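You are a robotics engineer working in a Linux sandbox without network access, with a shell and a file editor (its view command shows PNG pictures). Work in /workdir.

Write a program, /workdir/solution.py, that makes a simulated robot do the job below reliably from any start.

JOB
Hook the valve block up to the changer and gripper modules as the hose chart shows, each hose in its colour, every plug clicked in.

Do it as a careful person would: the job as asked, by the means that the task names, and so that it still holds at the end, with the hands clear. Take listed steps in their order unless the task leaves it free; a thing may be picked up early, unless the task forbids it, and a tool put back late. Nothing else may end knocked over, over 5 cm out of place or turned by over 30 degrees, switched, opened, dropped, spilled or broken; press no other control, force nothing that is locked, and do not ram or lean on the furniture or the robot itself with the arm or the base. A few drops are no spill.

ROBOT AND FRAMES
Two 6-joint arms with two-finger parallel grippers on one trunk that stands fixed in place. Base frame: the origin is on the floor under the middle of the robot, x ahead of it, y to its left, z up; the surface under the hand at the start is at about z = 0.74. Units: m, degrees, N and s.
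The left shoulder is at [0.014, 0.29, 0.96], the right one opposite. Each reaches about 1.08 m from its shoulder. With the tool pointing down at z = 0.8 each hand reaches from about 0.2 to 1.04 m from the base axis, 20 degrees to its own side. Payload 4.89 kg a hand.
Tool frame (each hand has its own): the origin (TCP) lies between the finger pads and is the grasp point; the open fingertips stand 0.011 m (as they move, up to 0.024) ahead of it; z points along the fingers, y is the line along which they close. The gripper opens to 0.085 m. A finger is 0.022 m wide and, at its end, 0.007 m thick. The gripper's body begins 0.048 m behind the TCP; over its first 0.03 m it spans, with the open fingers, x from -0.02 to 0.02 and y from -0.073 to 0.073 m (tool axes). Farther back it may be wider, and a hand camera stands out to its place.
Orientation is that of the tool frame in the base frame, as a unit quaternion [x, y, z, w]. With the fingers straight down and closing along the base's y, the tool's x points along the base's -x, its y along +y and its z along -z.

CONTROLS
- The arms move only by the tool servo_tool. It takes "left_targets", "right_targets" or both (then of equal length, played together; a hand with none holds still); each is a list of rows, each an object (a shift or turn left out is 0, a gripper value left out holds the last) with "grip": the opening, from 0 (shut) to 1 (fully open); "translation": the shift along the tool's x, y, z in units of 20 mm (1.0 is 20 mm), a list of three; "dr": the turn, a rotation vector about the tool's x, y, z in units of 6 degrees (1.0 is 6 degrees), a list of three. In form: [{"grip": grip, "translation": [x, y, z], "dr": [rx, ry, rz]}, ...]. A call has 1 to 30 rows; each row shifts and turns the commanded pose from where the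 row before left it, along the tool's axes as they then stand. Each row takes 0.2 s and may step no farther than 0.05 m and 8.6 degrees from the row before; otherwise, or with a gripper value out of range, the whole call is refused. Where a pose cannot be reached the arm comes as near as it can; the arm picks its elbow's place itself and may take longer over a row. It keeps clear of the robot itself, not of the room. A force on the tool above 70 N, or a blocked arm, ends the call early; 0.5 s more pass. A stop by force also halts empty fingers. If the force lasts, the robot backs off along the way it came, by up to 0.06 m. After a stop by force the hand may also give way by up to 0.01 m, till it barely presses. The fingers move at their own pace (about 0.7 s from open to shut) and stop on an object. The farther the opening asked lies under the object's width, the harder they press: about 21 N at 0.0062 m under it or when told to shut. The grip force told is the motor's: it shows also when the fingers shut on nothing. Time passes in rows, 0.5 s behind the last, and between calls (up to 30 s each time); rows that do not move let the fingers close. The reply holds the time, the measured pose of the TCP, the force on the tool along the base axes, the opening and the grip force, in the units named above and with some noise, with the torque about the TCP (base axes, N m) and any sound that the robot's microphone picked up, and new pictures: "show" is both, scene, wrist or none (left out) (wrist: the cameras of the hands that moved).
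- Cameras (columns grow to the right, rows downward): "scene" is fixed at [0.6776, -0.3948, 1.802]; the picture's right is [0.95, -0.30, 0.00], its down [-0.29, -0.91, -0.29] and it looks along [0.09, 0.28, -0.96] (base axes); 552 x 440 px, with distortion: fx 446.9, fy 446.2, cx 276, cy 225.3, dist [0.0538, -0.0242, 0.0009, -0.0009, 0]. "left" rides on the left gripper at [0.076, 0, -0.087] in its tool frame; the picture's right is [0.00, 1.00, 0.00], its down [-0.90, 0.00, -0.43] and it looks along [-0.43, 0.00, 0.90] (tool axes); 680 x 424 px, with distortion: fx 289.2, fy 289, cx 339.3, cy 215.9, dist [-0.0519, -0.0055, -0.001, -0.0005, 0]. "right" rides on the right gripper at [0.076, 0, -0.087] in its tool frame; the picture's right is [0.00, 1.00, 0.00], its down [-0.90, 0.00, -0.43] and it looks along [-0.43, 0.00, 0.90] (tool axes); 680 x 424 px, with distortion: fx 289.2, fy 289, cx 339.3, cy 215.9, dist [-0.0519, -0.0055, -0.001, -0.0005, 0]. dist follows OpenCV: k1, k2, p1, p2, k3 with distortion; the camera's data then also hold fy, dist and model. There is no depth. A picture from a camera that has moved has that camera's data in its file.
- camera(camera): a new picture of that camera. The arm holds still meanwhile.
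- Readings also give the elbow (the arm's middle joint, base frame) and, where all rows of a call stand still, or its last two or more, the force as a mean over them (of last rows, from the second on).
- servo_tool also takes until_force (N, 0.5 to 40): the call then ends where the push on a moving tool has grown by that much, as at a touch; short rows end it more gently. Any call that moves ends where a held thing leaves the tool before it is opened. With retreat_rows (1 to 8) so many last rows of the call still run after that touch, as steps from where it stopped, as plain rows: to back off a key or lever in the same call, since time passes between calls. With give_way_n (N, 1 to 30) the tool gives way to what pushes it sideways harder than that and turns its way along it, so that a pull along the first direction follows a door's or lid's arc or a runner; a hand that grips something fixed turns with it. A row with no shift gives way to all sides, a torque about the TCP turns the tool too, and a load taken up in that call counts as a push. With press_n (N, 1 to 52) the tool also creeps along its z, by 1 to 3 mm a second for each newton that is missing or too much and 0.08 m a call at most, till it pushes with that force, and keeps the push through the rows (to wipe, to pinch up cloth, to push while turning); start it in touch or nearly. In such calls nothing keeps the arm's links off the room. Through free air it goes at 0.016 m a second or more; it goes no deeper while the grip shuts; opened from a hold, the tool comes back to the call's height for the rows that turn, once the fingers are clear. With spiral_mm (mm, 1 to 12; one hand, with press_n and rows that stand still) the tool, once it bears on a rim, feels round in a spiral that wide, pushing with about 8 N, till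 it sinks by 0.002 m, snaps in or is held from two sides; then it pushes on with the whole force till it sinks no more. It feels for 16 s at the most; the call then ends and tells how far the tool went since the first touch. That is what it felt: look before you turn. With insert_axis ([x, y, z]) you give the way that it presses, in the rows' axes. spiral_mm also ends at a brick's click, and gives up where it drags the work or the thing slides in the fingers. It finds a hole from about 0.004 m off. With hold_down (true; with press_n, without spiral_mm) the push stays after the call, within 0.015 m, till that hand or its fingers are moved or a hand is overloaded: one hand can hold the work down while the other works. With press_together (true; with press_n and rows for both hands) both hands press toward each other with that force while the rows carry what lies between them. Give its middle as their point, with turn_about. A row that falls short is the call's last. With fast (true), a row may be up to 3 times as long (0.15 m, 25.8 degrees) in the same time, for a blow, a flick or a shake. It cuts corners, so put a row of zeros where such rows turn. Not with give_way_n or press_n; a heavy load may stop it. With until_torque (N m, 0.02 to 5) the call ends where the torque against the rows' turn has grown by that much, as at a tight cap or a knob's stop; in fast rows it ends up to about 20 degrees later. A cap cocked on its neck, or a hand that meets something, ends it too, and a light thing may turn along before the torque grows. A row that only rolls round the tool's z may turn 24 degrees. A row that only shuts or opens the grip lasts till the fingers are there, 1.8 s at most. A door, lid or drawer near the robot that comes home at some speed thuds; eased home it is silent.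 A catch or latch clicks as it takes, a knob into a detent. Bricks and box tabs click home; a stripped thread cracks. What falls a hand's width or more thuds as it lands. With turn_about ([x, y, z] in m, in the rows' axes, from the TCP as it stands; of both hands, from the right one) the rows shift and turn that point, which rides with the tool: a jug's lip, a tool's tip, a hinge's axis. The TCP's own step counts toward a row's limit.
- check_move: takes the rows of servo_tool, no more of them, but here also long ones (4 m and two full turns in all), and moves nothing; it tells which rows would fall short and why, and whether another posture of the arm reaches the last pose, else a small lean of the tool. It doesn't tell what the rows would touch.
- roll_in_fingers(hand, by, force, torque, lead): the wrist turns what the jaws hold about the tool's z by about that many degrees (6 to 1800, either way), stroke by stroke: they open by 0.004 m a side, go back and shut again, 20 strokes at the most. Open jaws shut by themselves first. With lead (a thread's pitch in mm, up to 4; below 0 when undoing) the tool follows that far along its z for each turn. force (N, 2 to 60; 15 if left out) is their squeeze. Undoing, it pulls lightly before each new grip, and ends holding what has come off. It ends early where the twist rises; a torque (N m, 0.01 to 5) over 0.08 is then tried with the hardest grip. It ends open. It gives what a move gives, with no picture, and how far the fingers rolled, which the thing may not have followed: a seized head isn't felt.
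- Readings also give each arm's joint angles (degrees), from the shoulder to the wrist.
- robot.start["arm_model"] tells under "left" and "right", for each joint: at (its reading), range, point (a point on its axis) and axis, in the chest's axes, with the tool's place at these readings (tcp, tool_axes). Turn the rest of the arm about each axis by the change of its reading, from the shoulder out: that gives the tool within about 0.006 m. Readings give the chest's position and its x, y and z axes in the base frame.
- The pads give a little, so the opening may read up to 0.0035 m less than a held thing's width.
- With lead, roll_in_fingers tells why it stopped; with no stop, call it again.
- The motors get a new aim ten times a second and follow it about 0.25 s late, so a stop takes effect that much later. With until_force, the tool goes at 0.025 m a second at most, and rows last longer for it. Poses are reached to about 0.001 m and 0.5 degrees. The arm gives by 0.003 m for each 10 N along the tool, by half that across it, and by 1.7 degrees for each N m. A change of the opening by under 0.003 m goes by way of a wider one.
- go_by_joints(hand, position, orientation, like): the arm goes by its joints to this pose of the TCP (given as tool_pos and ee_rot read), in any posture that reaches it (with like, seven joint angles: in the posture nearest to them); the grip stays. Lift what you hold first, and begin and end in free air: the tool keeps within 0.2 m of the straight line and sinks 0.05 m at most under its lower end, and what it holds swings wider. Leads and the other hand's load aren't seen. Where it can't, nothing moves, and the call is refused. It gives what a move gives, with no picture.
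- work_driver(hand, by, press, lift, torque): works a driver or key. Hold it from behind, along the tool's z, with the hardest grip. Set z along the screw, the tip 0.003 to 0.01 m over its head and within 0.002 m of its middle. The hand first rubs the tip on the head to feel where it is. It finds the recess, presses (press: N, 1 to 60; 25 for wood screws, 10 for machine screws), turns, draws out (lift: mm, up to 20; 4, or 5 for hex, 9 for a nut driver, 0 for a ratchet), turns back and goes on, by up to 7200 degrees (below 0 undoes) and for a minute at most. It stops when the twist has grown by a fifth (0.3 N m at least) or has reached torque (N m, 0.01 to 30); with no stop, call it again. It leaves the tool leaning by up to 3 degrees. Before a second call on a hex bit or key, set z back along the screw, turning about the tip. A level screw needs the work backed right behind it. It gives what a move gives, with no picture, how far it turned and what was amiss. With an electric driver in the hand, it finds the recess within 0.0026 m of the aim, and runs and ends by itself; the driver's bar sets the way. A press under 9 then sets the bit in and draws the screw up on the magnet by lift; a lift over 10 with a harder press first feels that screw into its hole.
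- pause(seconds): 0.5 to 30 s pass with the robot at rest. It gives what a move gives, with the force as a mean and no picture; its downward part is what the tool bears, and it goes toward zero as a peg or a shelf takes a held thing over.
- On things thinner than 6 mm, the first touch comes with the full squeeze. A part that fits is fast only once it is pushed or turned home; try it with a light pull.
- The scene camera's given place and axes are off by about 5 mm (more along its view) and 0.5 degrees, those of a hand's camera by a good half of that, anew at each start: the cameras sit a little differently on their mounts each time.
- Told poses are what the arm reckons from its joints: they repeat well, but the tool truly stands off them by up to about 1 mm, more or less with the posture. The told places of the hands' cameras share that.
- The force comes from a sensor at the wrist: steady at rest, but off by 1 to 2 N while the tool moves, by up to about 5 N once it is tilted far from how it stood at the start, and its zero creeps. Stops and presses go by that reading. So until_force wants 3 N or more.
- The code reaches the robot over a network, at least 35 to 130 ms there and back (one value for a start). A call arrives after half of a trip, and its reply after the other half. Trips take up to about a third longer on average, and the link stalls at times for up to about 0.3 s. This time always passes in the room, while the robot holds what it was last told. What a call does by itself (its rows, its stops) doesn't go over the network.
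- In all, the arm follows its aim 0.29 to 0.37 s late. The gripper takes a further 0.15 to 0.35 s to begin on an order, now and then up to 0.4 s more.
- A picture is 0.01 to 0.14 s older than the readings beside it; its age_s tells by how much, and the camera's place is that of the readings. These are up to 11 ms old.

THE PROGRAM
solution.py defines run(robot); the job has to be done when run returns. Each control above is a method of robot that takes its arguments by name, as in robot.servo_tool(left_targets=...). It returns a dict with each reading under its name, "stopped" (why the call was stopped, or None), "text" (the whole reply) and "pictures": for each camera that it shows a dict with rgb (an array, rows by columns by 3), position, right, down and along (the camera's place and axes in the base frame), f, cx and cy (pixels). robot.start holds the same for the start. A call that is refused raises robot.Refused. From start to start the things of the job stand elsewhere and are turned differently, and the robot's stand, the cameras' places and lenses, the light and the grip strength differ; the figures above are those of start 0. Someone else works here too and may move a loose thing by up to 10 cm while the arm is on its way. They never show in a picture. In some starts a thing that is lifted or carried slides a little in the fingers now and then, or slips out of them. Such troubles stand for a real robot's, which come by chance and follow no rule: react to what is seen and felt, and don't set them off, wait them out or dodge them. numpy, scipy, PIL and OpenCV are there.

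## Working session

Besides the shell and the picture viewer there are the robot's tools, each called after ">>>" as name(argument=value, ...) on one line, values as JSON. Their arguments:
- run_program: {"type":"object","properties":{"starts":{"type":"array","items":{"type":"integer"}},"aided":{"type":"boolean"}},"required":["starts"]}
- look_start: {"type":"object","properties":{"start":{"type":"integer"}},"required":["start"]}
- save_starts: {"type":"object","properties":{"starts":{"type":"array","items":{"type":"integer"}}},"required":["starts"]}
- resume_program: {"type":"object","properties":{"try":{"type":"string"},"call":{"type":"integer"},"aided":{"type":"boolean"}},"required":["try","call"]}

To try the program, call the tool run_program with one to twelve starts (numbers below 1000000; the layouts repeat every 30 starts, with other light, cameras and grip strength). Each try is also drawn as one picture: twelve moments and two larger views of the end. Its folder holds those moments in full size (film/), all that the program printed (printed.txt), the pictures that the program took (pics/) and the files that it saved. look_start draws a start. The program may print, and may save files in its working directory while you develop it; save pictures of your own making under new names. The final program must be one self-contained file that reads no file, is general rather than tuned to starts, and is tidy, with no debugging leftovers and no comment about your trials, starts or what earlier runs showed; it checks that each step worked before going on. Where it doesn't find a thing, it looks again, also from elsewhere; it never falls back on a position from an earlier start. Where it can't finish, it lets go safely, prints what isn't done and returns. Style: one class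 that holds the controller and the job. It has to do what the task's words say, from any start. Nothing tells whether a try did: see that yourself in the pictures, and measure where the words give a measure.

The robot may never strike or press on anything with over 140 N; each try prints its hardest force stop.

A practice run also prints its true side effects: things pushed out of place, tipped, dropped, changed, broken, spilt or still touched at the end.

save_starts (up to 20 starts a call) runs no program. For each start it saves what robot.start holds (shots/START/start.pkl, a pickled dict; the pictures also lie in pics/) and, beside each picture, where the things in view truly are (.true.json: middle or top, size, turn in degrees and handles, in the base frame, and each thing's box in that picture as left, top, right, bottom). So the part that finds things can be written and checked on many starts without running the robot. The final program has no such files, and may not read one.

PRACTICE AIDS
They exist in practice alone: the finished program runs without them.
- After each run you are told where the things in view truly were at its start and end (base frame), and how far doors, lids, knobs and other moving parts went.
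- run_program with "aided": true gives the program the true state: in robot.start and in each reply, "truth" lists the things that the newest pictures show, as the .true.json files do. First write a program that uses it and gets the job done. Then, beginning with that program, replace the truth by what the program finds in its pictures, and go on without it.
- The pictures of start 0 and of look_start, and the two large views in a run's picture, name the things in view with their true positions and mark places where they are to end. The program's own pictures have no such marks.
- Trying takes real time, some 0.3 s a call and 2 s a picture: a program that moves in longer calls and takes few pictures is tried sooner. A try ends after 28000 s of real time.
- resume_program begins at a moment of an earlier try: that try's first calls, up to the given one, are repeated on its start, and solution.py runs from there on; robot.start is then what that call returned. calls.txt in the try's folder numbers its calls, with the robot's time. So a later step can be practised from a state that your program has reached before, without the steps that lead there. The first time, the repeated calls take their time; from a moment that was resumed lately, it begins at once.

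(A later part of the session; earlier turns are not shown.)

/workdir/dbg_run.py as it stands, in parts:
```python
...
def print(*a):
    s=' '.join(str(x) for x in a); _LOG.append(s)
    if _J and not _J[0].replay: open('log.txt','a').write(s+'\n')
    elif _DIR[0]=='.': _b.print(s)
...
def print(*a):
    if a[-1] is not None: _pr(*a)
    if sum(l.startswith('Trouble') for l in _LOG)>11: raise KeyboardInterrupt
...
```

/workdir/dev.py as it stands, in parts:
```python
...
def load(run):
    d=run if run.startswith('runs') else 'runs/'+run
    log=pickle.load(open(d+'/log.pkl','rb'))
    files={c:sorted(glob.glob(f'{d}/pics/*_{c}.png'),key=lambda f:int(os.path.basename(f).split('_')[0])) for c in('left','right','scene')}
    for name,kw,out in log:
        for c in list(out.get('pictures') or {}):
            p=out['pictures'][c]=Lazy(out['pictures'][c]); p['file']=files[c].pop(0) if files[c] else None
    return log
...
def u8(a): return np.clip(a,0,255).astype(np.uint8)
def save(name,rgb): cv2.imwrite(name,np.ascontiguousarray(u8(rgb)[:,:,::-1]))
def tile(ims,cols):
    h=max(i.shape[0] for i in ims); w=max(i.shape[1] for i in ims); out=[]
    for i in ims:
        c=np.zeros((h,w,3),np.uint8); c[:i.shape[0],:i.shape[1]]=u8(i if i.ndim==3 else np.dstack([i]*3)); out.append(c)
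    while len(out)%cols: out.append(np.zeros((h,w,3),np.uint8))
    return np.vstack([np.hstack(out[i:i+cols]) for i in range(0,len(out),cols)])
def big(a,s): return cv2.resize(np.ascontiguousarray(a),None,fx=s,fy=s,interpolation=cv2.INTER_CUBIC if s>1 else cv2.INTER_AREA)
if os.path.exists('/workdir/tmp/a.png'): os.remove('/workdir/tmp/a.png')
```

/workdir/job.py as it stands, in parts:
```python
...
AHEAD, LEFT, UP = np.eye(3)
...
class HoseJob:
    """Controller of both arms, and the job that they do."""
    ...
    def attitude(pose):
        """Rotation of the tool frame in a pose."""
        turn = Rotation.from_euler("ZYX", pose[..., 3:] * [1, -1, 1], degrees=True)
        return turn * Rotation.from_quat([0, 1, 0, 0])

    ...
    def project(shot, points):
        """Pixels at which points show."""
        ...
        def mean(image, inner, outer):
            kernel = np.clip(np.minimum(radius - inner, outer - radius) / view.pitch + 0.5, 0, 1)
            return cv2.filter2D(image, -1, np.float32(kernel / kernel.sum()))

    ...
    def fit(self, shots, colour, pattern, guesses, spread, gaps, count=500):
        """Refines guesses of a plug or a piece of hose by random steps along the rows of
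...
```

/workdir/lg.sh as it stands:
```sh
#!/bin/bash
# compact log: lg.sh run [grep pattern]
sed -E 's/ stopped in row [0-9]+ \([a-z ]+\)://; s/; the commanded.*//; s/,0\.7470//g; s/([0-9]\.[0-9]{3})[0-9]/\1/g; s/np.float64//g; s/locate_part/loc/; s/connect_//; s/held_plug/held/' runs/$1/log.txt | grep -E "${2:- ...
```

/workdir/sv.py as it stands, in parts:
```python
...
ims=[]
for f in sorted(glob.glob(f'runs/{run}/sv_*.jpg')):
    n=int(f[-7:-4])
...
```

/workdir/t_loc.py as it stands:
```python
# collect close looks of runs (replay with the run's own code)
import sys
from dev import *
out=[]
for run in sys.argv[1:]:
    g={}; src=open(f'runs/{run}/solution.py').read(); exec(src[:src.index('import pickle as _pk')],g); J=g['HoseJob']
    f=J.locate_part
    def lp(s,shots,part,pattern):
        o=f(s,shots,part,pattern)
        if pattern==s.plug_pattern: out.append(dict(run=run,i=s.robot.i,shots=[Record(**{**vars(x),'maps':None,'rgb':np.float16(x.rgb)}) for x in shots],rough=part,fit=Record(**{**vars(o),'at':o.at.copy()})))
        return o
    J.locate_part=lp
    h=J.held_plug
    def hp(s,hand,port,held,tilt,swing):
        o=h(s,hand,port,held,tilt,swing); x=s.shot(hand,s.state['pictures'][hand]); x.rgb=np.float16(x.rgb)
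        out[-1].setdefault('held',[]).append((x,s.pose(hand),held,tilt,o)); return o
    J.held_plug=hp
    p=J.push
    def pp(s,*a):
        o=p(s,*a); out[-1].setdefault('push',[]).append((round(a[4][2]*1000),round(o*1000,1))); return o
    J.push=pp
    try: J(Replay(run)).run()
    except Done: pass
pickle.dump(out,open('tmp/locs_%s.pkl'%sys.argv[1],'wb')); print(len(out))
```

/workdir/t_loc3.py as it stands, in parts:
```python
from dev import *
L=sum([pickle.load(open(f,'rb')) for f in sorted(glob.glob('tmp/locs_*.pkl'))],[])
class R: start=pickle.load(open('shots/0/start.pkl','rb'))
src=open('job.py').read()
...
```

View /workdir/tmp/b.png

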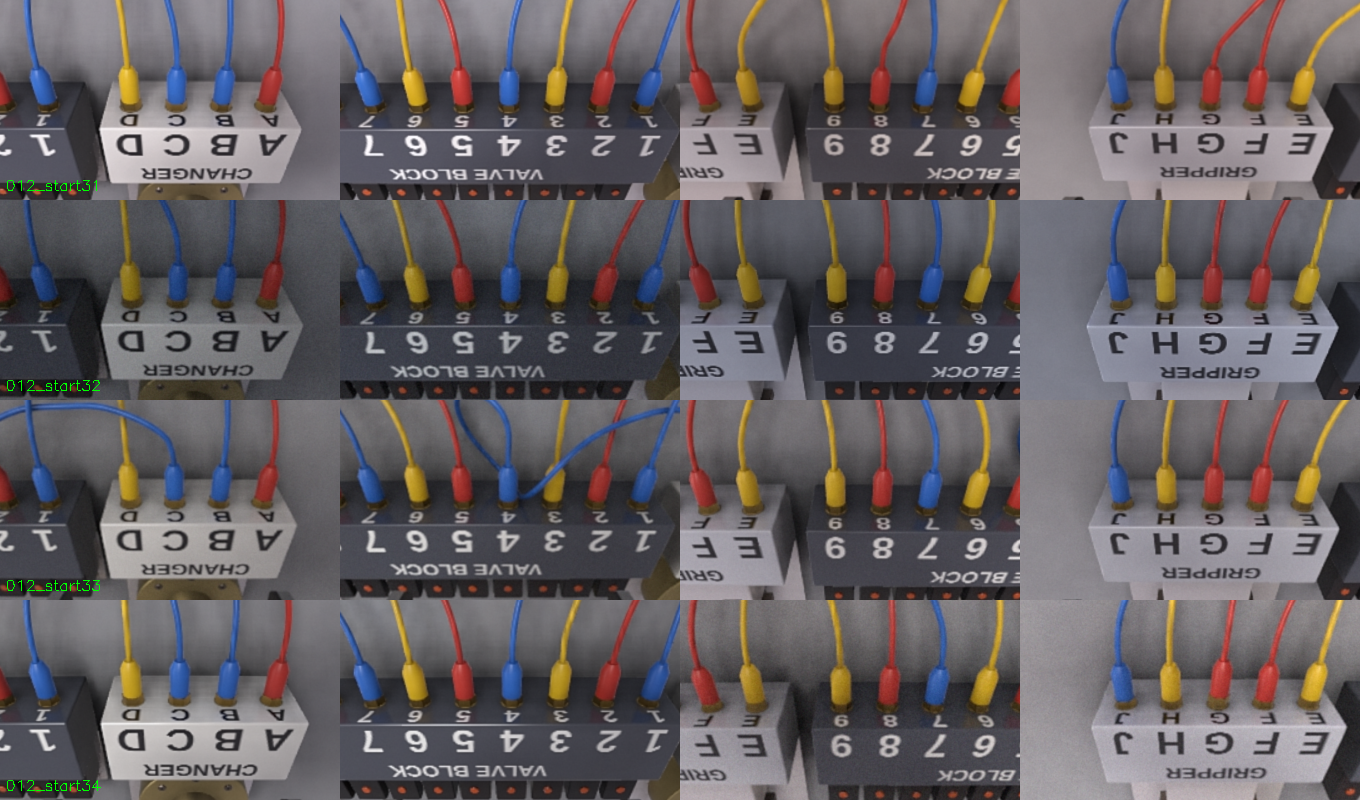

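```bash
cd /workdir; cat > pick.py <<'E'
# python pick.py cols scale run:n,n,n ...   (t suffix: with traces)
import sys,cv2,numpy as np,pickle,glob
from dev import tile
cols,sc=int(sys.argv[1]),float(sys.argv[2]); ims=[]
for a in sys.argv[3:]:
    run,ns=a.split(':'); run=glob.glob(f'runs/*{run}')[-1]
    for n in ns.split(','):
        t=n.endswith('t'); n=int(n.rstrip('t'))
        f=max((f for f in glob.glob(f'{run}/sv_*.jpg') if int(f[-7:-4])<=n)); im=cv2.imread(f)
        if t:
            for c,course,ends in pickle.load(open(f[:-3]+'pkl','rb')):
                cv2.polylines(im,[np.int32(course+2)],False,(255,255,255),1)
                for e in ends: cv2.circle(im,np.int32(e).tolist(),12,(0,255,0),1)
        im=cv2.resize(im[30:448,150:1000],None,fx=sc,fy=sc,interpolation=cv2.INTER_AREA); cv2.putText(im,run[-2:]+':'+f[-7:-4],(5,20),0,0.6,(0,255,0),2); ims.append(im)
cv2.imwrite('tmp/a.png',tile(ims,cols))
E
python pick.py 3 0.6 012_start32:239,262t,297 012_start33:117t,158,221,245t,279 012_start34:170t,186 012_start31:153,170,181,307t,353t
```

```text
(no output)
```

View /workdir/tmp/a.png

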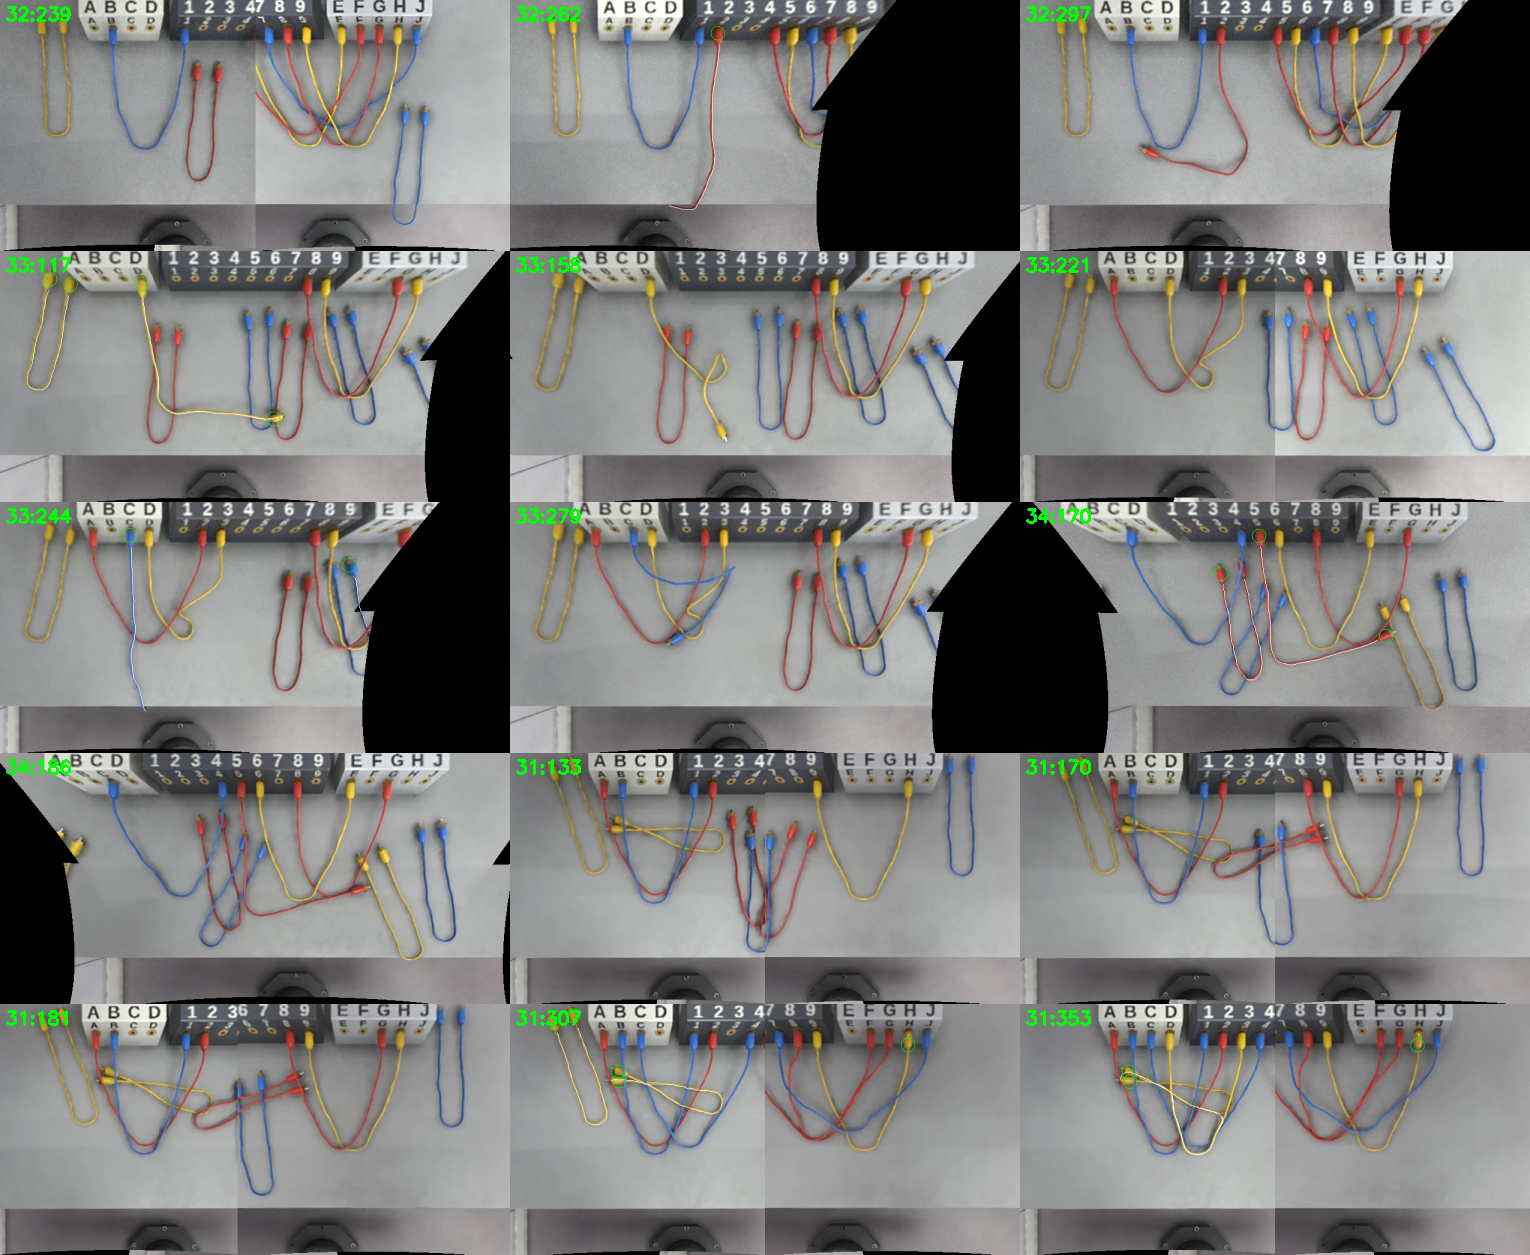

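```bash
cd /workdir; for r in 011_start0 011_start14 012_start31 012_start32 012_start33 012_start34; do echo $r $(grep connect_second runs/$r/log.txt | sed -E 's/.*\(([0-9.]+),([-0-9.]+).* y([-0-9]+) .*/\1\/\3/'); done
```

```text
011_start0 0.711/-86 0.722/85 0.692/115 0.687/-157 0.676/154 0.772/-34 0.695/90 0.744/88 0.689/-87 0.620/-127 0.835/-48
011_start14 0.690/108 0.679/114 0.673/108 0.690/-86 0.676/98 0.662/-125 0.696/127 0.681/114 0.693/-121
012_start31 0.633/-97 0.652/-84 0.649/-94 0.653/90 0.643/-93 0.647/-92 0.643/91 0.636/-94 0.609/102
012_start32 0.663/-83 0.630/-105 0.641/-82 0.647/97 0.659/87 0.645/-88 0.672/63 0.648/-95 0.692/-86
012_start33 0.652/-87 0.643/82 0.638/110 0.638/110 0.638/110 0.637/112 0.637/114 0.609/-154 0.642/95 0.698/121 0.628/-100 0.636/96 0.639/93 0.640/95
012_start34 0.655/92 0.643/90 0.655/-88 0.709/-73 0.704/-74 0.650/91 0.655/-93 0.641/-97 0.654/-85 0.643/94
```

```bash
cd /workdir; (python t_loc.py 012_start31; python t_loc.py 012_start32) >/dev/null & (python t_loc.py 012_start33; python t_loc.py 012_start34) > /dev/null; wait
cat > t_loc4.py <<'E'
from dev import *
L=sum([pickle.load(open(f,'rb')) for f in sorted(glob.glob('tmp/locs_*.pkl'))],[])
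class R: start=pickle.load(open('shots/0/start.pkl','rb'))
j=HoseJob(R); ims=[]; rows=[]
for d in L:
    if 'held' not in d: continue
    shot,pose,held,tilt,o=d['held'][0]; shot.rgb=np.float32(shot.rgb); shot.maps=None
    at=pose[:3]+j.attitude(pose).apply(held); sight=(at-shot.eye)/np.linalg.norm(at-shot.eye); r=[]
    for swing in (0,7):
        spread=[[*0.003*np.cross(sight,LEFT),0,0],[*0.001*LEFT,0,0],[0,0,0,0,swing]]
        p=j.fit([shot],d['fit'].colour,j.plug_pattern,[*at,pose[3],pose[4]-tilt],spread,(2.5,1.8,1.2,0.9,0.7,0.7)); r+=[p.score,p.pitch,(p.at-at)[2]*1000]
    miss=len({u for u,_ in d['push']})>1 or len(d['held'])>1
    rows.append((d['fit'].colour,miss,*r))
    if miss or r[3]-r[0]>0.08:
        print(d['run'][-2:],d['i'],'RYB'[d['fit'].colour],'p%.0f z%.4f'%(d['fit'].pitch,d['fit'].at[2]),np.round(r,2),[(u,float(x)) for u,x in d['push']])
    if miss and d['run']>'012':
        for h in d['held']:
            s=h[0]; c=np.int32(j.project(s,h[1][:3]+j.attitude(h[1]).apply(held)))
            im=u8(big(np.float32(s.rgb[c[1]-50:c[1]+50,c[0]-45:c[0]+45]),2.5)); cv2.putText(im,f"{d['run'][-2:]}:{d['i']}",(3,15),0,0.5,(0,255,0),1); ims.append(im)
rows=np.array(rows)
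for c in range(3):
    m=(rows[:,0]==c)&(rows[:,1]==0); print('RYB'[c],m.sum(),rows[m,2:].mean(0).round(2),rows[m,2:].std(0).round(2))
save('tmp/a.png',tile(ims,6))
E
python t_loc4.py
```

```text
t0 62 Y p6 z0.7474 [ 0.55  0.28  0.49  0.59 -7.21 -0.75] [(0, 1.8), (0, -0.6), (3, 6.3), (3, 9.2)]
t0 332 Y p5 z0.7471 [  0.53  -0.08   1.1    0.56 -17.19  -2.94] [(0, 1.7), (0, -0.2), (3, 6.0), (3, 14.1)]
14 102 Y p6 z0.7478 [ 0.48 -0.19 -0.04  0.53 -8.67 -1.1 ] [(0, 1.1), (0, -0.1), (3, 5.0), (3, 9.6)]
14 126 Y p10 z0.7503 [ 0.54  0.04  0.68  0.57 -3.25 -0.13] [(0, 0.6), (0, 0.3), (3, 7.3), (3, 9.8)]
14 353 Y p-25 z0.7498 [ 0.6   0.28 -2.33  0.61  9.49 -0.42] [(0, 1.5), (0, 0.2), (3, -0.0), (-3, 5.2), (-3, 9.0)]
31 184 R p2 z0.7483 [  0.45   0.17  -0.87   0.55 -17.    -3.82] [(0, 2.9), (3, 0.2), (-3, 0.9), (0, 1.1), (0, 2.8), (3, -0.3), (-3, -1.5), (0, 2.7)]
32 186 Y p10 z0.7512 [ 0.5  -0.42  0.71  0.53 -5.22 -0.09] [(0, 1.1), (3, 6.8), (3, 9.4)]
33 160 Y p9 z0.7489 [  0.53  -0.08   1.62   0.59 -12.2   -1.26] [(0, 2.9), (3, -0.2), (-3, 0.0), (0, -0.1), (0, 4.6), (0, 6.9)]
34 120 Y p12 z0.7506 [ 0.5  -0.19  1.61  0.56 -8.99 -0.5 ] [(0, 2.2), (3, 0.0), (-3, 0.2), (0, 0.1), (0, -2.2), (3, -0.2), (-3, 4.7), (-3, 8.7)]
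R 36 [ 0.63  0.07  0.    0.65 -0.98  0.02] [0.04 0.1  1.78 0.03 2.83 1.79]
Y 28 [ 0.59  0.09  0.08  0.6  -4.93 -0.87] [0.02 0.11 0.71 0.02 2.66 0.72]
B 36 [ 0.64  0.06 -0.09  0.65  0.25 -0.08] [0.05 0.13 0.64 0.04 2.71 0.67]
```

View /workdir/tmp/a.png

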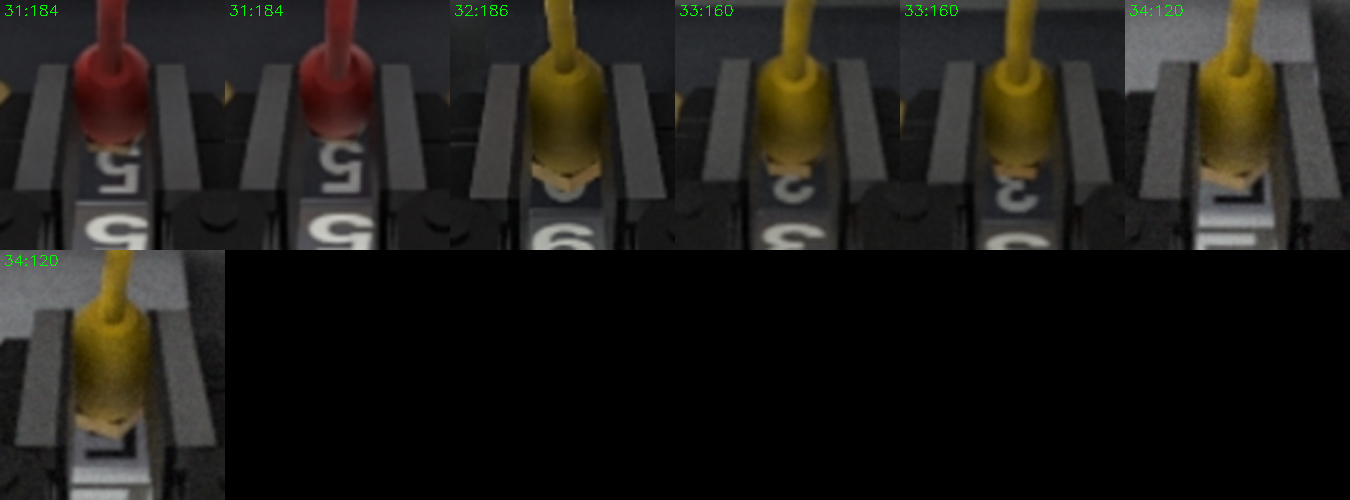

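```bash
cd /workdir; bash lg.sh 012_start31 | grep first | cut -c1-60 | head -5; python pick.py 2 0.9 012_start31:22t,60,98,134
```

```text
[22] first left R(0.832,0.184 y-1 s0.91) A -1 | loc R(0.833,
[59] first left B(0.787,-0.149 y10 s0.87) B -1 | loc B(0.785
[96] first right Y(0.789,-0.239 y28 s0.86) 9 -1 | loc Y(0.78
[133] first right R(0.859,0.024 y3 s0.91) G 1 | loc R(0.858,
[170] first right R(0.807,-0.098 y-77 s0.75) F 1 | loc R(0.8
```

View /workdir/tmp/a.png

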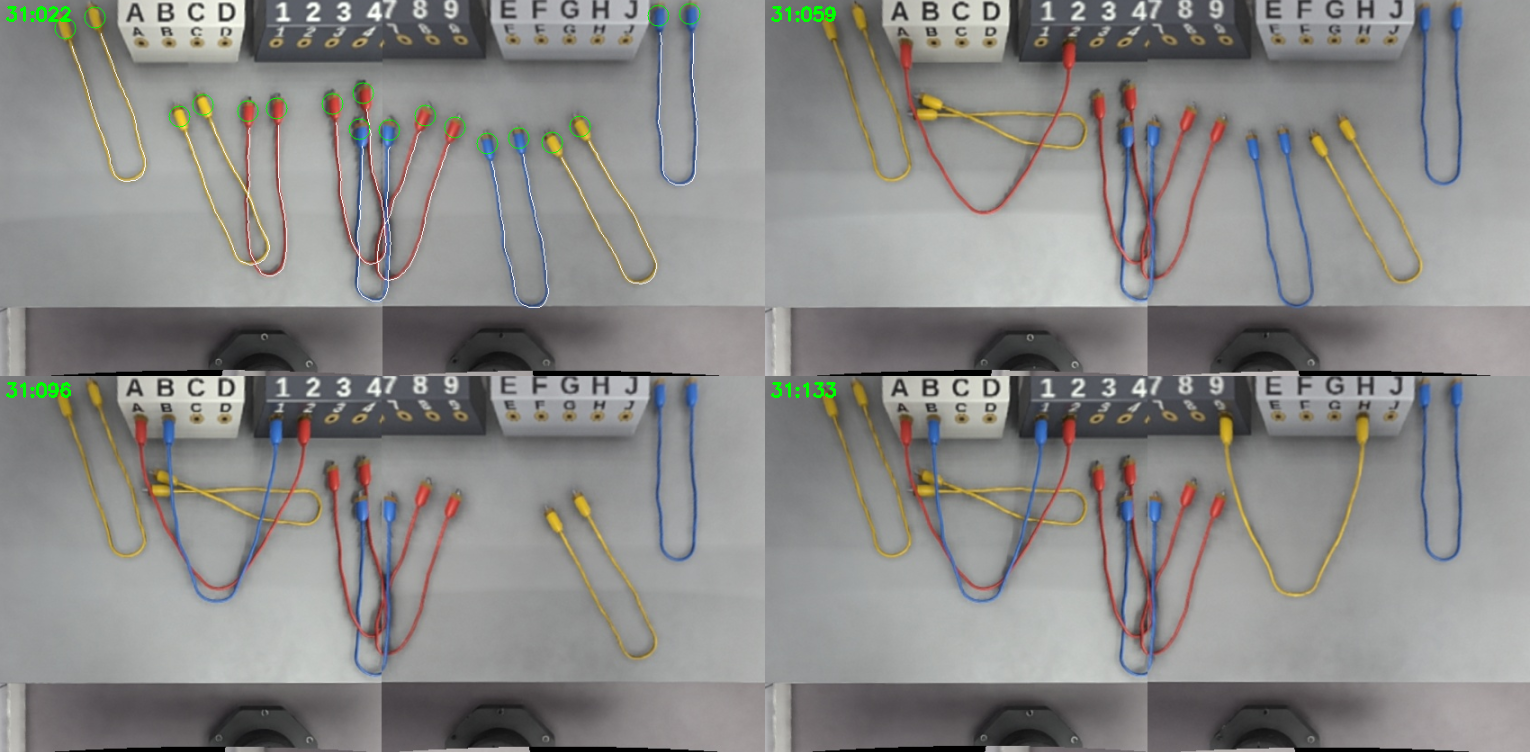

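```bash
cd /workdir; ls; wc -l parts/*; cat parts/00_head* parts/10_motion* parts/20_camera*
```

```text
base.py
dbg_base.py
dbg_data.py
dbg_run.py
dev.py
ed.py
ends.py
geo.py
job.py
lg.sh
mk.py
parts
pick.py
pics
rp.py
runs
sheet.py
shots
solution.py
start0
sv.py
t_bundle.py
t_cal.py
t_chart.py
t_dims.py
t_edge.py
t_held.py
t_loc.py
t_loc2.py
t_loc3.py
t_loc4.py
t_plan.py
t_reach.py
t_ring.py
t_survey.py
tmp
tr.sh
x_hang.py
   65 parts/00_head.py
  128 parts/10_motion.py
  100 parts/20_camera.py
  126 parts/30_ports.py
   73 parts/40_chart.py
   97 parts/50_plugs.py
  189 parts/55_hoses.py
  236 parts/60_handle.py
   67 parts/65_aside.py
  180 parts/70_job.py
 1261 total
"""Hooks the valve block up to the changer and gripper modules as the hose chart shows.

The hand cameras find the ports, read the chart and trace the hoses. Each hose is hoisted by
one plug until it hangs free, so that it comes to lie on top of the others; that plug is
clicked in, and then the one that trails.

A pose is [x, y, z, yaw, tilt, roll] of the TCP: with all angles zero the fingers point down,
and tilt swings their tips forward, in the direction of yaw.
"""
from functools import lru_cache
from itertools import combinations, permutations, product
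from types import SimpleNamespace as Record

import cv2
import numpy as np
from scipy.optimize import least_squares, linear_sum_assignment
from scipy.spatial import cKDTree
from scipy.spatial.transform import Rotation

SIDE = {"left": 1, "right": -1}
COLOURS = ("red", "yellow", "blue")
YELLOW, BRASS = 1, 3                            # colour maps; that of brass follows COLOURS
AHEAD, LEFT, UP = np.eye(3)

BENCH = 0.74
APRON, WING = 0.345, 0.32                       # bench in front of the ports, and beside them
BLOCK_TOP = BENCH + 0.085
CARRY = BENCH + 0.125                           # height of the TCP over blocks and hoses

CAMERA = np.array([0.076, 0.0, -0.087])         # hand camera in the tool frame
CLEAR_ROWS = 236                                # picture rows that the fingers never cover
HEEL = np.array([0.011, 0.0, 0.024])            # lowest corner of a tilted fingertip
STROKE = 0.085                                  # widest opening of the fingers

HOSE_RADIUS = 0.002
HOSE_LENGTH = 0.445
HOSE_STEP = 0.005                               # between the points of a traced hose
PLUG_RADIUS = 0.007
PLUG_HALF = 0.021                               # from a plug's middle to its tip or tail
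SEATED = 0.011                                  # from a seated plug's middle to the face
HANG = HOSE_LENGTH + 2 * PLUG_HALF              # of a hose that is held by one plug


class HoseJob:
    """Controller of both arms, and the job that they do."""

    def __init__(self, robot):
        self.robot = robot
        self.state = robot.start
        self.random = np.random.default_rng(0)
        self.aim = {hand: np.zeros(6) for hand in SIDE}
        self.aim = {hand: self.pose(hand) for hand in SIDE}
        self.heard = ""
        self.holder = None                      # hand that has taken something
        self.mount = {hand: np.zeros(6) for hand in SIDE}
        self.white = {}
        self.ports = self.block = None          # places from left to right, and their blocks
        self.sockets = {}                       # x, y, z and yaw of the ports for each hand
        self.chart = []
        self.seated = {}                        # colour of the plug in each filled port
        self.seats_in_doubt = False
        self.trailing = 0.0                     # y of the begun hose's loose plug
        self.strangers = []                     # plugs of the other loose hoses
        self.setbacks = []                      # places where something went wrong
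        self.fruitless = 0                      # steps since the last gain

    # ------------------------------------------------------------------ motion

    @staticmethod
    def attitude(pose):
        """Rotation of the tool frame in a pose."""
        turn = Rotation.from_euler("ZYX", pose[..., 3:] * [1, -1, 1], degrees=True)
        return turn * Rotation.from_quat([0, 1, 0, 0])

    @staticmethod
    def heading(yaw, pitch=0.0):
        """Unit vectors for angles in degrees."""
        yaw, pitch = np.broadcast_arrays(np.radians(yaw), np.radians(pitch))
        return np.stack([np.cos(yaw) * np.cos(pitch), np.sin(yaw) * np.cos(pitch),
                         np.sin(pitch)], -1)

    @staticmethod
    def wrap(angle):
        return (angle + 180) % 360 - 180

    @staticmethod
    def shifted(pose, shift):
        moved = np.array(pose, float)
        moved[..., :3] += shift
        return moved

    def backed(self, pose, distance):
        """A pose drawn back along the fingers."""
        return self.shifted(pose, -distance * self.attitude(pose).apply(UP))

    def placed(self, point, place, yaw, tilt, roll=0.0):
        """Pose that puts a point of the tool frame at a place."""
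        pose = np.stack(np.broadcast_arrays(*np.transpose(place), yaw, tilt, roll), -1)
        pose[..., :3] -= self.attitude(pose).apply(point)
        return pose

    def pose(self, hand):
        """Measured pose, its yaw counted on from that of the aim."""
        turn = Rotation.from_quat(self.state[f"{hand}_ee_rot"]) * self.attitude(np.zeros(6)).inv()
        yaw, pitch, roll = turn.as_euler("ZYX", degrees=True)
        yaw = self.aim[hand][3] + self.wrap(yaw - self.aim[hand][3])
        return np.r_[self.state[f"{hand}_tool_pos"], yaw, -pitch, roll]

    def force(self, hand):
        return np.array(self.state[f"{hand}_force"], float)

    def opening(self, hand):
        return self.state[f"{hand}_opening"]

    def reaches(self, hand, pose):
        """Whether the arm gets to poses with its elbow still bent and its wrist in range."""
        along = self.attitude(pose).apply(UP)
        wrist = pose[..., :3] - 0.242 * along - [0.06, 0.42 * SIDE[hand], 0.96]
        radius = np.maximum(np.hypot(wrist[..., 0], wrist[..., 1]), 0.2)
        azimuth = np.degrees(np.arctan2(wrist[..., 1], wrist[..., 0]) + SIDE[hand] * np.arcsin(0.134 / radius))
        link = np.cross(along, self.heading(azimuth + 90))
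        fore = wrist - 0.1 * link / np.linalg.norm(link, axis=-1, keepdims=True)
        stretch = np.hypot(np.sum(fore * self.heading(azimuth), axis=-1), fore[..., 2])
        return (radius > 0.3) & (stretch < 0.806) & (np.abs(pose[..., 3] - azimuth) < 165)

    def rows(self, start, path, step):
        """Rows of servo_tool that lead from a pose through further ones."""
        rows = []
        for end in path:
            count = int(np.ceil(max(np.linalg.norm(end[:3] - start[:3]) / step,
                                    np.abs(end[3:] - start[3:]).sum() / 8.4, 1)))
            poses = np.linspace(start, end, count + 1)
            for here, there in zip(poses, poses[1:]):
                back = self.attitude(here).inv()
                turn = (back * self.attitude(there)).as_rotvec(degrees=True)
                rows.append({"translation": (back.apply(there[:3] - here[:3]) / 0.02).tolist(),
                             "dr": (turn / 6).tolist()})
            start = end
        return rows

    def servo(self, rows, **options):
        """Plays rows for one hand or both; tells whether they ran to their end."""
        count = max(map(len, rows.values()))
        self.heard = ""
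        for first in range(0, count, 30):
            part = {f"{hand}_targets": (own + [{}] * (count - len(own)))[first:first + 30]
                    for hand, own in rows.items()}
            self.state = self.robot.servo_tool(**part, **options)
            self.heard += str(self.state.get("heard") or "")
            self.seats_in_doubt |= "pop" in self.heard
            if self.state["stopped"] or "out of reach" in self.state["text"]:
                self.aim.update({hand: self.pose(hand) for hand in rows})
                return False
        return True

    def move(self, paths, grip=None, step=0.045, rest=0, **options):
        """Takes hands through their poses; raises RuntimeError if one doesn't get there."""
        rows = {hand: self.rows(self.aim[hand], path, step) + [{} for _ in range(rest)]
                for hand, path in paths.items()}
        if grip is not None:
            for own in rows.values():
                own[0]["grip"] = grip
        if not self.servo(rows, **options):
            raise RuntimeError(f"a move ended early: {self.state['stopped'] or 'out of reach'}")
        for hand, path in paths.items():
            self.aim[hand] = np.array(path[-1], float)
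            error = self.pose(hand) - self.aim[hand]
            if np.linalg.norm(error[:3]) > 0.015:
                self.aim[hand] += error
                raise RuntimeError("a hand ended off its aim")
            if np.linalg.norm(self.force(hand)) < 3.5:
                self.aim[hand] += 0.5 * error

    def go(self, hand, *path, **options):
        self.move({hand: path}, **options)

    def feel(self, hand, goal, force, step=0.004):
        """Moves toward a pose until the push on the tool has grown by a force."""
        if self.servo({hand: self.rows(self.aim[hand], [goal], step)}, until_force=force):
            self.aim[hand] = goal

    def set_grip(self, hand, opening):
        self.servo({hand: [{"grip": opening / STROKE}]})

    @staticmethod
    def rest_pose(hand):
        return np.array([0.46, 0.60 * SIDE[hand], 1.05, 0, 0, 0])

    def make_room(self, hand):
        """Sends the other arm to its rest."""
        other = next(name for name in SIDE if name != hand)
        if np.linalg.norm(self.aim[other][:3] - self.rest_pose(other)[:3]) > 0.02:
            self.go(other, self.rest_pose(other))

    # ---------------------------------------------------------------- pictures

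    def look(self, paths, grip=None):
        """Moves the hands and gives a picture from each."""
        self.move(paths, grip=grip, rest=1, show="wrist")
        return {hand: self.shot(hand, self.state["pictures"][hand]) for hand in paths}

    def look_from(self, hand, *path, grip=None):
        return self.look({hand: path}, grip)[hand]

    def shot(self, hand, picture):
        """A picture with its camera, corrected for that camera's colour cast and mount."""
        rgb = picture["rgb"].astype(np.float32)
        if hand not in self.white:
            bench = np.median(rgb[:CLEAR_ROWS // 2].reshape(-1, 3), axis=0)
            self.white[hand] = bench / bench.mean()
        axes = Rotation.from_matrix([picture[name] for name in ("right", "down", "along")])
        shot = Record(rgb=rgb / self.white[hand], maps=None,
                      eye=np.array(picture["position"], float), axes=axes.as_matrix(),
                      focus=np.array([picture["f"], picture.get("fy", picture["f"])]),
                      centre=np.array([picture["cx"], picture["cy"]]),
                      dist=np.array(picture.get("dist", np.zeros(5)), float))
        return self.remounted(shot, self.mount[hand])

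    @staticmethod
    def remounted(shot, mount):
        """The shot with its camera shifted and turned in its own axes."""
        return Record(**{**vars(shot), "eye": shot.eye + mount[:3] @ shot.axes,
                         "axes": Rotation.from_rotvec(mount[3:]).as_matrix() @ shot.axes})

    @staticmethod
    def project(shot, points):
        """Pixels at which points show."""
        seen = (points - shot.eye) @ shot.axes.T
        depth = np.maximum(seen[..., 2], 1e-4)
        x, y = seen[..., 0] / depth, seen[..., 1] / depth
        if shot.dist.any():
            k1, k2, p1, p2, k3 = shot.dist
            r2 = np.minimum(x * x + y * y, 3.0)
            scale = 1 + r2 * (k1 + r2 * (k2 + r2 * k3)) + 2 * (p1 * y + p2 * x)
            x, y = x * scale + p2 * r2, y * scale + p1 * r2
        return np.stack([x, y], -1) * shot.focus + shot.centre

    @staticmethod
    def locate(view, pixels):
        """Points of a rectified view's plane that show at pixels."""
        return view.origin + np.asarray(pixels, float) @ view.axes[:2] * view.pitch

    @staticmethod
    def sample(image, pixels):
        """Interpolated values of an image at pixels, zero outside it."""
        flat = np.float32(pixels).reshape(-1, 2)
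        grid = np.resize(flat, (-(-len(flat) // 512), 512, 2))
        values = cv2.remap(image, grid, None, cv2.INTER_LINEAR)
        tail = image.shape[2:]
        return values.reshape((-1,) + tail)[:len(flat)].reshape(np.shape(pixels)[:-1] + tail)

    def rectify(self, shots, middle, across, down, size, pitch):
        """Shots from one place joined into the view of a plane, pitch metres to the pixel."""
        axes = np.array([across, down, np.cross(across, down)], float)
        origin = middle - np.array(size) / 2 @ axes[:2]
        eye = np.mean([shot.eye for shot in shots], axis=0)
        corner = axes @ (origin - eye)
        view = Record(eye=eye, axes=axes, dist=np.zeros(5), maps=None,
                      focus=np.full(2, corner[2] / pitch), centre=-corner[:2] / pitch,
                      origin=origin, pitch=pitch)
        columns, rows = (np.arange(round(length / pitch)) for length in size)
        points = self.locate(view, np.dstack(np.meshgrid(columns, rows)))
        total, weights = 0, 0
        for shot in shots:
            pixels = np.float32(self.project(shot, points))
            u, v = pixels[..., 0], pixels[..., 1]
            inside = np.minimum(np.minimum(u, shot.rgb.shape[1] - 1 - u), np.minimum(v, CLEAR_ROWS - v))
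            weight = np.clip(inside, 0, 12)
            colours = cv2.remap(shot.rgb, pixels, None, cv2.INTER_CUBIC, borderMode=cv2.BORDER_REPLICATE)
            total, weights = total + colours * weight[..., None], weights + weight
        view.seen = weights > 0
        view.rgb = np.clip(total / np.maximum(weights, 1e-6)[..., None], 0, 255)
        return view

    def colour_maps(self, shot):
        """How far each pixel is red, yellow, blue and brass, from 0 to 1."""
        if shot.maps is None:
            rgb = cv2.GaussianBlur(shot.rgb, (0, 0), 0.5)
            hue, saturation, value = cv2.split(cv2.cvtColor(rgb, cv2.COLOR_RGB2HSV))
            vivid = saturation * value / (value + 15)

            def ramp(values, low, high):
                return np.clip((values - low) / (high - low), 0, 1)

            def near(middle, half):
                return ramp(np.abs(self.wrap(hue - middle)), half + 5, half - 5)

            lemon = ramp((rgb[..., 1] - rgb[..., 2]) / (value + 5), 0.5, 0.6)
            shot.maps = np.float32(np.dstack([ramp(vivid, 0.15, 0.6) * near(0, 20),
                                              ramp(vivid, 0.15, 0.65) * near(50, 20),
                                              ramp(vivid, 0.2, 0.6) * near(220, 30),
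                                              ramp(vivid, 0.12, 0.45) * near(42, 20) * (1 - lemon)]))
        return shot.maps
```

```bash
cd /workdir; cat parts/30_ports* parts/40_chart*
```

```text
    # ------------------------------------------------------------------- ports

    def viewpoint(self, target, distance, yaw, elevation, side=0.0):
        """Pose from which the hand's camera sees a target just short of the fingertips."""
        eye = target - distance * self.heading(yaw, -elevation) + side * self.heading(yaw + 90)
        return self.placed(CAMERA, eye, yaw, 78 - elevation)

    def ring_response(self, view):
        """How much each pixel of an upright view looks like the middle of a brass ring."""
        half = int(0.013 / view.pitch)
        radius = np.hypot(*np.mgrid[-half:half + 1, -half:half + 1]) * view.pitch

        def mean(image, inner, outer):
            kernel = np.clip(np.minimum(radius - inner, outer - radius) / view.pitch + 0.5, 0, 1)
            return cv2.filter2D(image, -1, np.float32(kernel / kernel.sum()))

        red, green, blue = cv2.split(view.rgb)
        warmth = (red + green) / 2 - blue
        ring = mean(red, 0.0035, 0.0075)
        warmer = mean(warmth, 0.0035, 0.008) - mean(warmth, 0.0085, 0.012)
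        darker = ring - mean(red, -1, 0.0025)
        return np.sqrt(np.maximum(warmer, 0) * np.maximum(darker, 0)) / (ring + 20)

    @staticmethod
    def peaks(response, least, apart):
        """Local maxima as (column, row), to a fraction of a pixel, the strongest first."""
        top = (response >= cv2.dilate(response, np.ones((apart, apart)))) & (response > least)
        row, column = np.add(np.nonzero(top[1:-1, 1:-1]), 1)
        found = []
        for down, across in ((0, 1), (1, 0)):
            before, after = (response[row + k * down, column + k * across] for k in (-1, 1))
            bend = np.maximum(2 * response[row, column] - before - after, 1e-9)
            found.append((row if down else column) + (after - before) / bend / 2)
        return np.transpose(found)[np.argsort(-response[row, column])]

    def ring_row(self, shot, depth):
        """Points on the lines of sight to the longest row of rings, from left to right."""
        view = self.rectify([shot], np.array([depth, shot.eye[1], BENCH + 0.04]),
                            -LEFT, -UP, (1.1, 0.16), 0.001)
        response = self.ring_response(view)
        found = self.peaks(response, 0.5 * response.max(), 15)[:40]
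        best = found[:0]
        for one, other in combinations(found, 2):
            run, rise = other - one
            if abs(run) > 100 and abs(rise / run) < 0.08:
                off = found[:, 1] - one[1] - (found[:, 0] - one[0]) * rise / run
                best = max(best, found[np.abs(off) < 2.5], key=len)
        return self.locate(view, best[np.argsort(best[:, 0])])

    @staticmethod
    def meeting_point(eyes, points):
        """Point nearest to the lines of sight from eyes through points."""
        rays = np.subtract(points, eyes)
        rays /= np.linalg.norm(rays, axis=1, keepdims=True)
        across = np.eye(3) - rays[:, :, None] * rays[:, None]
        return np.linalg.solve(across.sum(axis=0), np.einsum("kij,kj->i", across, eyes))

    def sightings(self, shot, ports):
        """Which of the ports show in a shot, and at what pixels."""
        across = (ports[-1] - ports[0]) * [1, 1, 0]
        width = np.linalg.norm(across)
        view = self.rectify([shot], (ports[0] + ports[-1]) / 2, across / width, -UP,
                            (width + 0.06, 0.06), 0.0005)
        whole = cv2.erode(np.uint8(view.seen), np.ones((45, 45)))
        found = self.locate(view, self.peaks(self.ring_response(view) * whole, 0.2, 41))
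        gap, nearest = cKDTree(found).query(ports)
        seen = np.nonzero((gap < 0.014) & (np.linalg.norm(ports - shot.eye, axis=1) < 0.36))[0]
        return seen, self.project(shot, found[nearest[seen]])

    def find_ports(self):
        """Finds the row of ports, and parts it into the blocks by its gaps."""
        self.make_room("left")
        for depth, middle in product((0.9, 0.84, 0.96), (0.0, 0.08, -0.08)):
            target = np.array([depth, middle, BENCH + 0.04])
            shots = [self.look_from("left", self.viewpoint(target, 0.43, 0, elevation), grip=1)
                     for elevation in (44, 22)]
            rows = [self.ring_row(shot, depth) for shot in shots]
            if len(rows[0]) != len(rows[1]) or len(rows[0]) < 6:
                continue
            ports = np.array([self.meeting_point([shot.eye for shot in shots], pair)
                              for pair in zip(*rows)])
            gaps = np.linalg.norm(np.diff(ports, axis=0), axis=1)
            block = np.r_[0, np.cumsum(gaps > 1.3 * np.median(gaps))]
            if block[-1] == 2 and 2 * np.sum(block == 1) == len(ports):
                self.ports, self.block = ports, block
                return
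        raise RuntimeError("the ports were not found")

    def calibrate(self, hand):
        """Looks at the hand's half of the ports from several sides, and fits both the camera's
        seat on the hand and the places of the ports as this arm reckons them."""
        self.make_room(hand)
        self.mount[hand] = np.zeros(6)
        half = len(self.ports) // 2
        own = self.ports[:half] if hand == "left" else self.ports[half:]
        middle = own.mean(axis=0)
        poses = [self.viewpoint(middle, 0.26, yaw, elevation)
                 for yaw, elevation in ((0, 60), (36, 42), (-36, 42), (0, 28))]
        poses += [self.viewpoint((middle + end) / 2, 0.19, 0, 45) for end in own[[0, -1]]]
        shots = [self.look_from(hand, pose, grip=1) for pose in poses if self.reaches(hand, pose)]
        sightings = [self.sightings(shot, self.ports) for shot in shots]
        if sum(len(seen) >= 4 for seen, _ in sightings) < 4:
            raise RuntimeError(f"the {hand} camera could not make out the ports")

        members = [np.nonzero(self.block == block)[0] for block in range(3)]
        middles = np.array([self.ports[member].mean(axis=0) for member in members])
        place = np.concatenate([member - member.mean() for member in members])
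        pitch = np.median(np.linalg.norm(np.diff(self.ports, axis=0), axis=1))
        spread = np.r_[[0.005] * 3, [0.006] * 3, [0.02] * 9, [3.0] * 3, 0.001]

        def layout(values):
            along = self.heading(values[15:18] - 90)[self.block] * (pitch + values[18])
            return (middles + values[6:15].reshape(3, 3))[self.block] + place[:, None] * along

        def misfit(values):
            ports = layout(values)
            errors = [(self.project(self.remounted(shot, values[:6]), ports[seen]) - pixels) / 0.3
                      for shot, (seen, pixels) in zip(shots, sightings)]
            return np.r_[np.concatenate(errors).ravel(), values / spread]

        values = least_squares(misfit, np.zeros(19), x_scale=spread, loss="soft_l1").x
        self.mount[hand] = values[:6]
        self.sockets[hand] = np.c_[layout(values), values[15:18][self.block]]
        own[:] = layout(values)[:half] if hand == "left" else layout(values)[half:]
        return [self.remounted(shot, values[:6]) for shot in shots]

    # ------------------------------------------------------------------- chart

    @staticmethod
    def glyph(patch):
        """The leftmost dark letter that lies wholly in a patch, scaled to a common size."""
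        grey = patch.mean(axis=2)
        paper = np.percentile(grey, 75)
        ink = np.clip((paper - grey) / (paper - np.percentile(grey, 2) + 1), 0, 1)
        _, _, boxes, _ = cv2.connectedComponentsWithStats(np.uint8(ink > 0.45))
        boxes = [box for box in boxes[1:] if 0.4 < box[3] / len(grey) < 0.97 and box[0] > 0]
        if not boxes:
            raise RuntimeError("a letter can't be read")
        left, top, width, height, _ = min(boxes, key=lambda box: box[0])
        letter = cv2.resize(ink[top:top + height, left:left + width], (16, 24),
                            interpolation=cv2.INTER_AREA)
        letter = cv2.GaussianBlur(letter, (0, 0), 1.0).ravel()
        return (letter - letter.mean()) / letter.std()

    def port_label(self, port, shots):
        """The letter over a port, from the shot that shows it largest."""
        middle = self.ports[port] + 0.018 * UP
        views = [self.rectify([shot], middle, -LEFT, -UP, (0.03, 0.02), 0.0002) for shot in shots]
        views = [view for view in views if view.seen.all()]
        if not views:
            raise RuntimeError("a port's label was not in sight")
        view = max(views, key=lambda view: (middle - view.eye)[0] / np.linalg.norm(middle - view.eye) ** 2.5)
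        return self.glyph(view.rgb)

    def chart_lines(self, shot, count):
        """Colour of the bar and letter beside it for each line of the chart, from the top."""
        view = self.rectify([shot], shot.eye + 0.35 * shot.axes[2] - 0.1 * shot.axes[1],
                            -shot.axes[0], -shot.axes[1], (0.6, 0.32), 0.0006)
        bars = []
        for colour in range(len(COLOURS)):
            mask = np.uint8(self.colour_maps(view)[..., colour] > 0.5)
            for outline in cv2.findContours(mask, cv2.RETR_EXTERNAL, cv2.CHAIN_APPROX_NONE)[0]:
                (x, y), sides, _ = cv2.minAreaRect(outline)
                if max(sides) > 5 * min(sides) > 40 and cv2.contourArea(outline) > 0.7 * np.prod(sides):
                    points = outline[:, 0]
                    ends = [points[np.abs(points[:, 0] - end) < 6].mean(axis=0)
                            for end in (points[:, 0].min(), points[:, 0].max())]
                    bars.append((y, colour, ends))
        if len(bars) != count:
            raise RuntimeError("the chart is not wholly in sight")
        bars.sort(key=lambda bar: bar[0])
        square = [(x, 40 + 80 * line) for line in range(count) for x in (-800, -20)]
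        warp, _ = cv2.findHomography(np.concatenate([ends for _, _, ends in bars]), np.float32(square))
        letters = cv2.warpPerspective(view.rgb, warp, (180, 80 * count), flags=cv2.INTER_CUBIC)
        return [(colour, self.glyph(letters[80 * line:80 * line + 80]))
                for line, (_, colour, _) in enumerate(bars)]

    def read_chart(self, shots):
        """Gives (valve port, module port, colour) for each line, by matching the chart's letters
        with the labels on the modules."""
        valves, modules = np.nonzero(self.block == 1)[0], np.nonzero(self.block != 1)[0]
        labels = np.array([self.port_label(port, shots) for port in modules])
        self.make_room("left")
        likeness, readings = 0, []
        for side, back, tilt in product((0, 0.04, -0.04), (0.075, 0.11), (64, 56)):
            eye = self.ports[valves].mean(axis=0) + [-back, side, 0.22]
            shot = self.look_from("left", self.placed(CAMERA, eye, 0, tilt), grip=1)
            try:
                colours, letters = zip(*self.chart_lines(shot, len(valves)))
            except RuntimeError:
                continue
            likeness = likeness + (letters - np.mean(letters, axis=0)) @ (labels - labels.mean(axis=0)).T
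            _, order = linear_sum_assignment(likeness, maximize=True)
            reading = list(zip(valves.tolist(), modules[order].tolist(), colours))
            if reading in readings:
                return reading
            readings.append(reading)
        raise RuntimeError("the chart could not be read")
```

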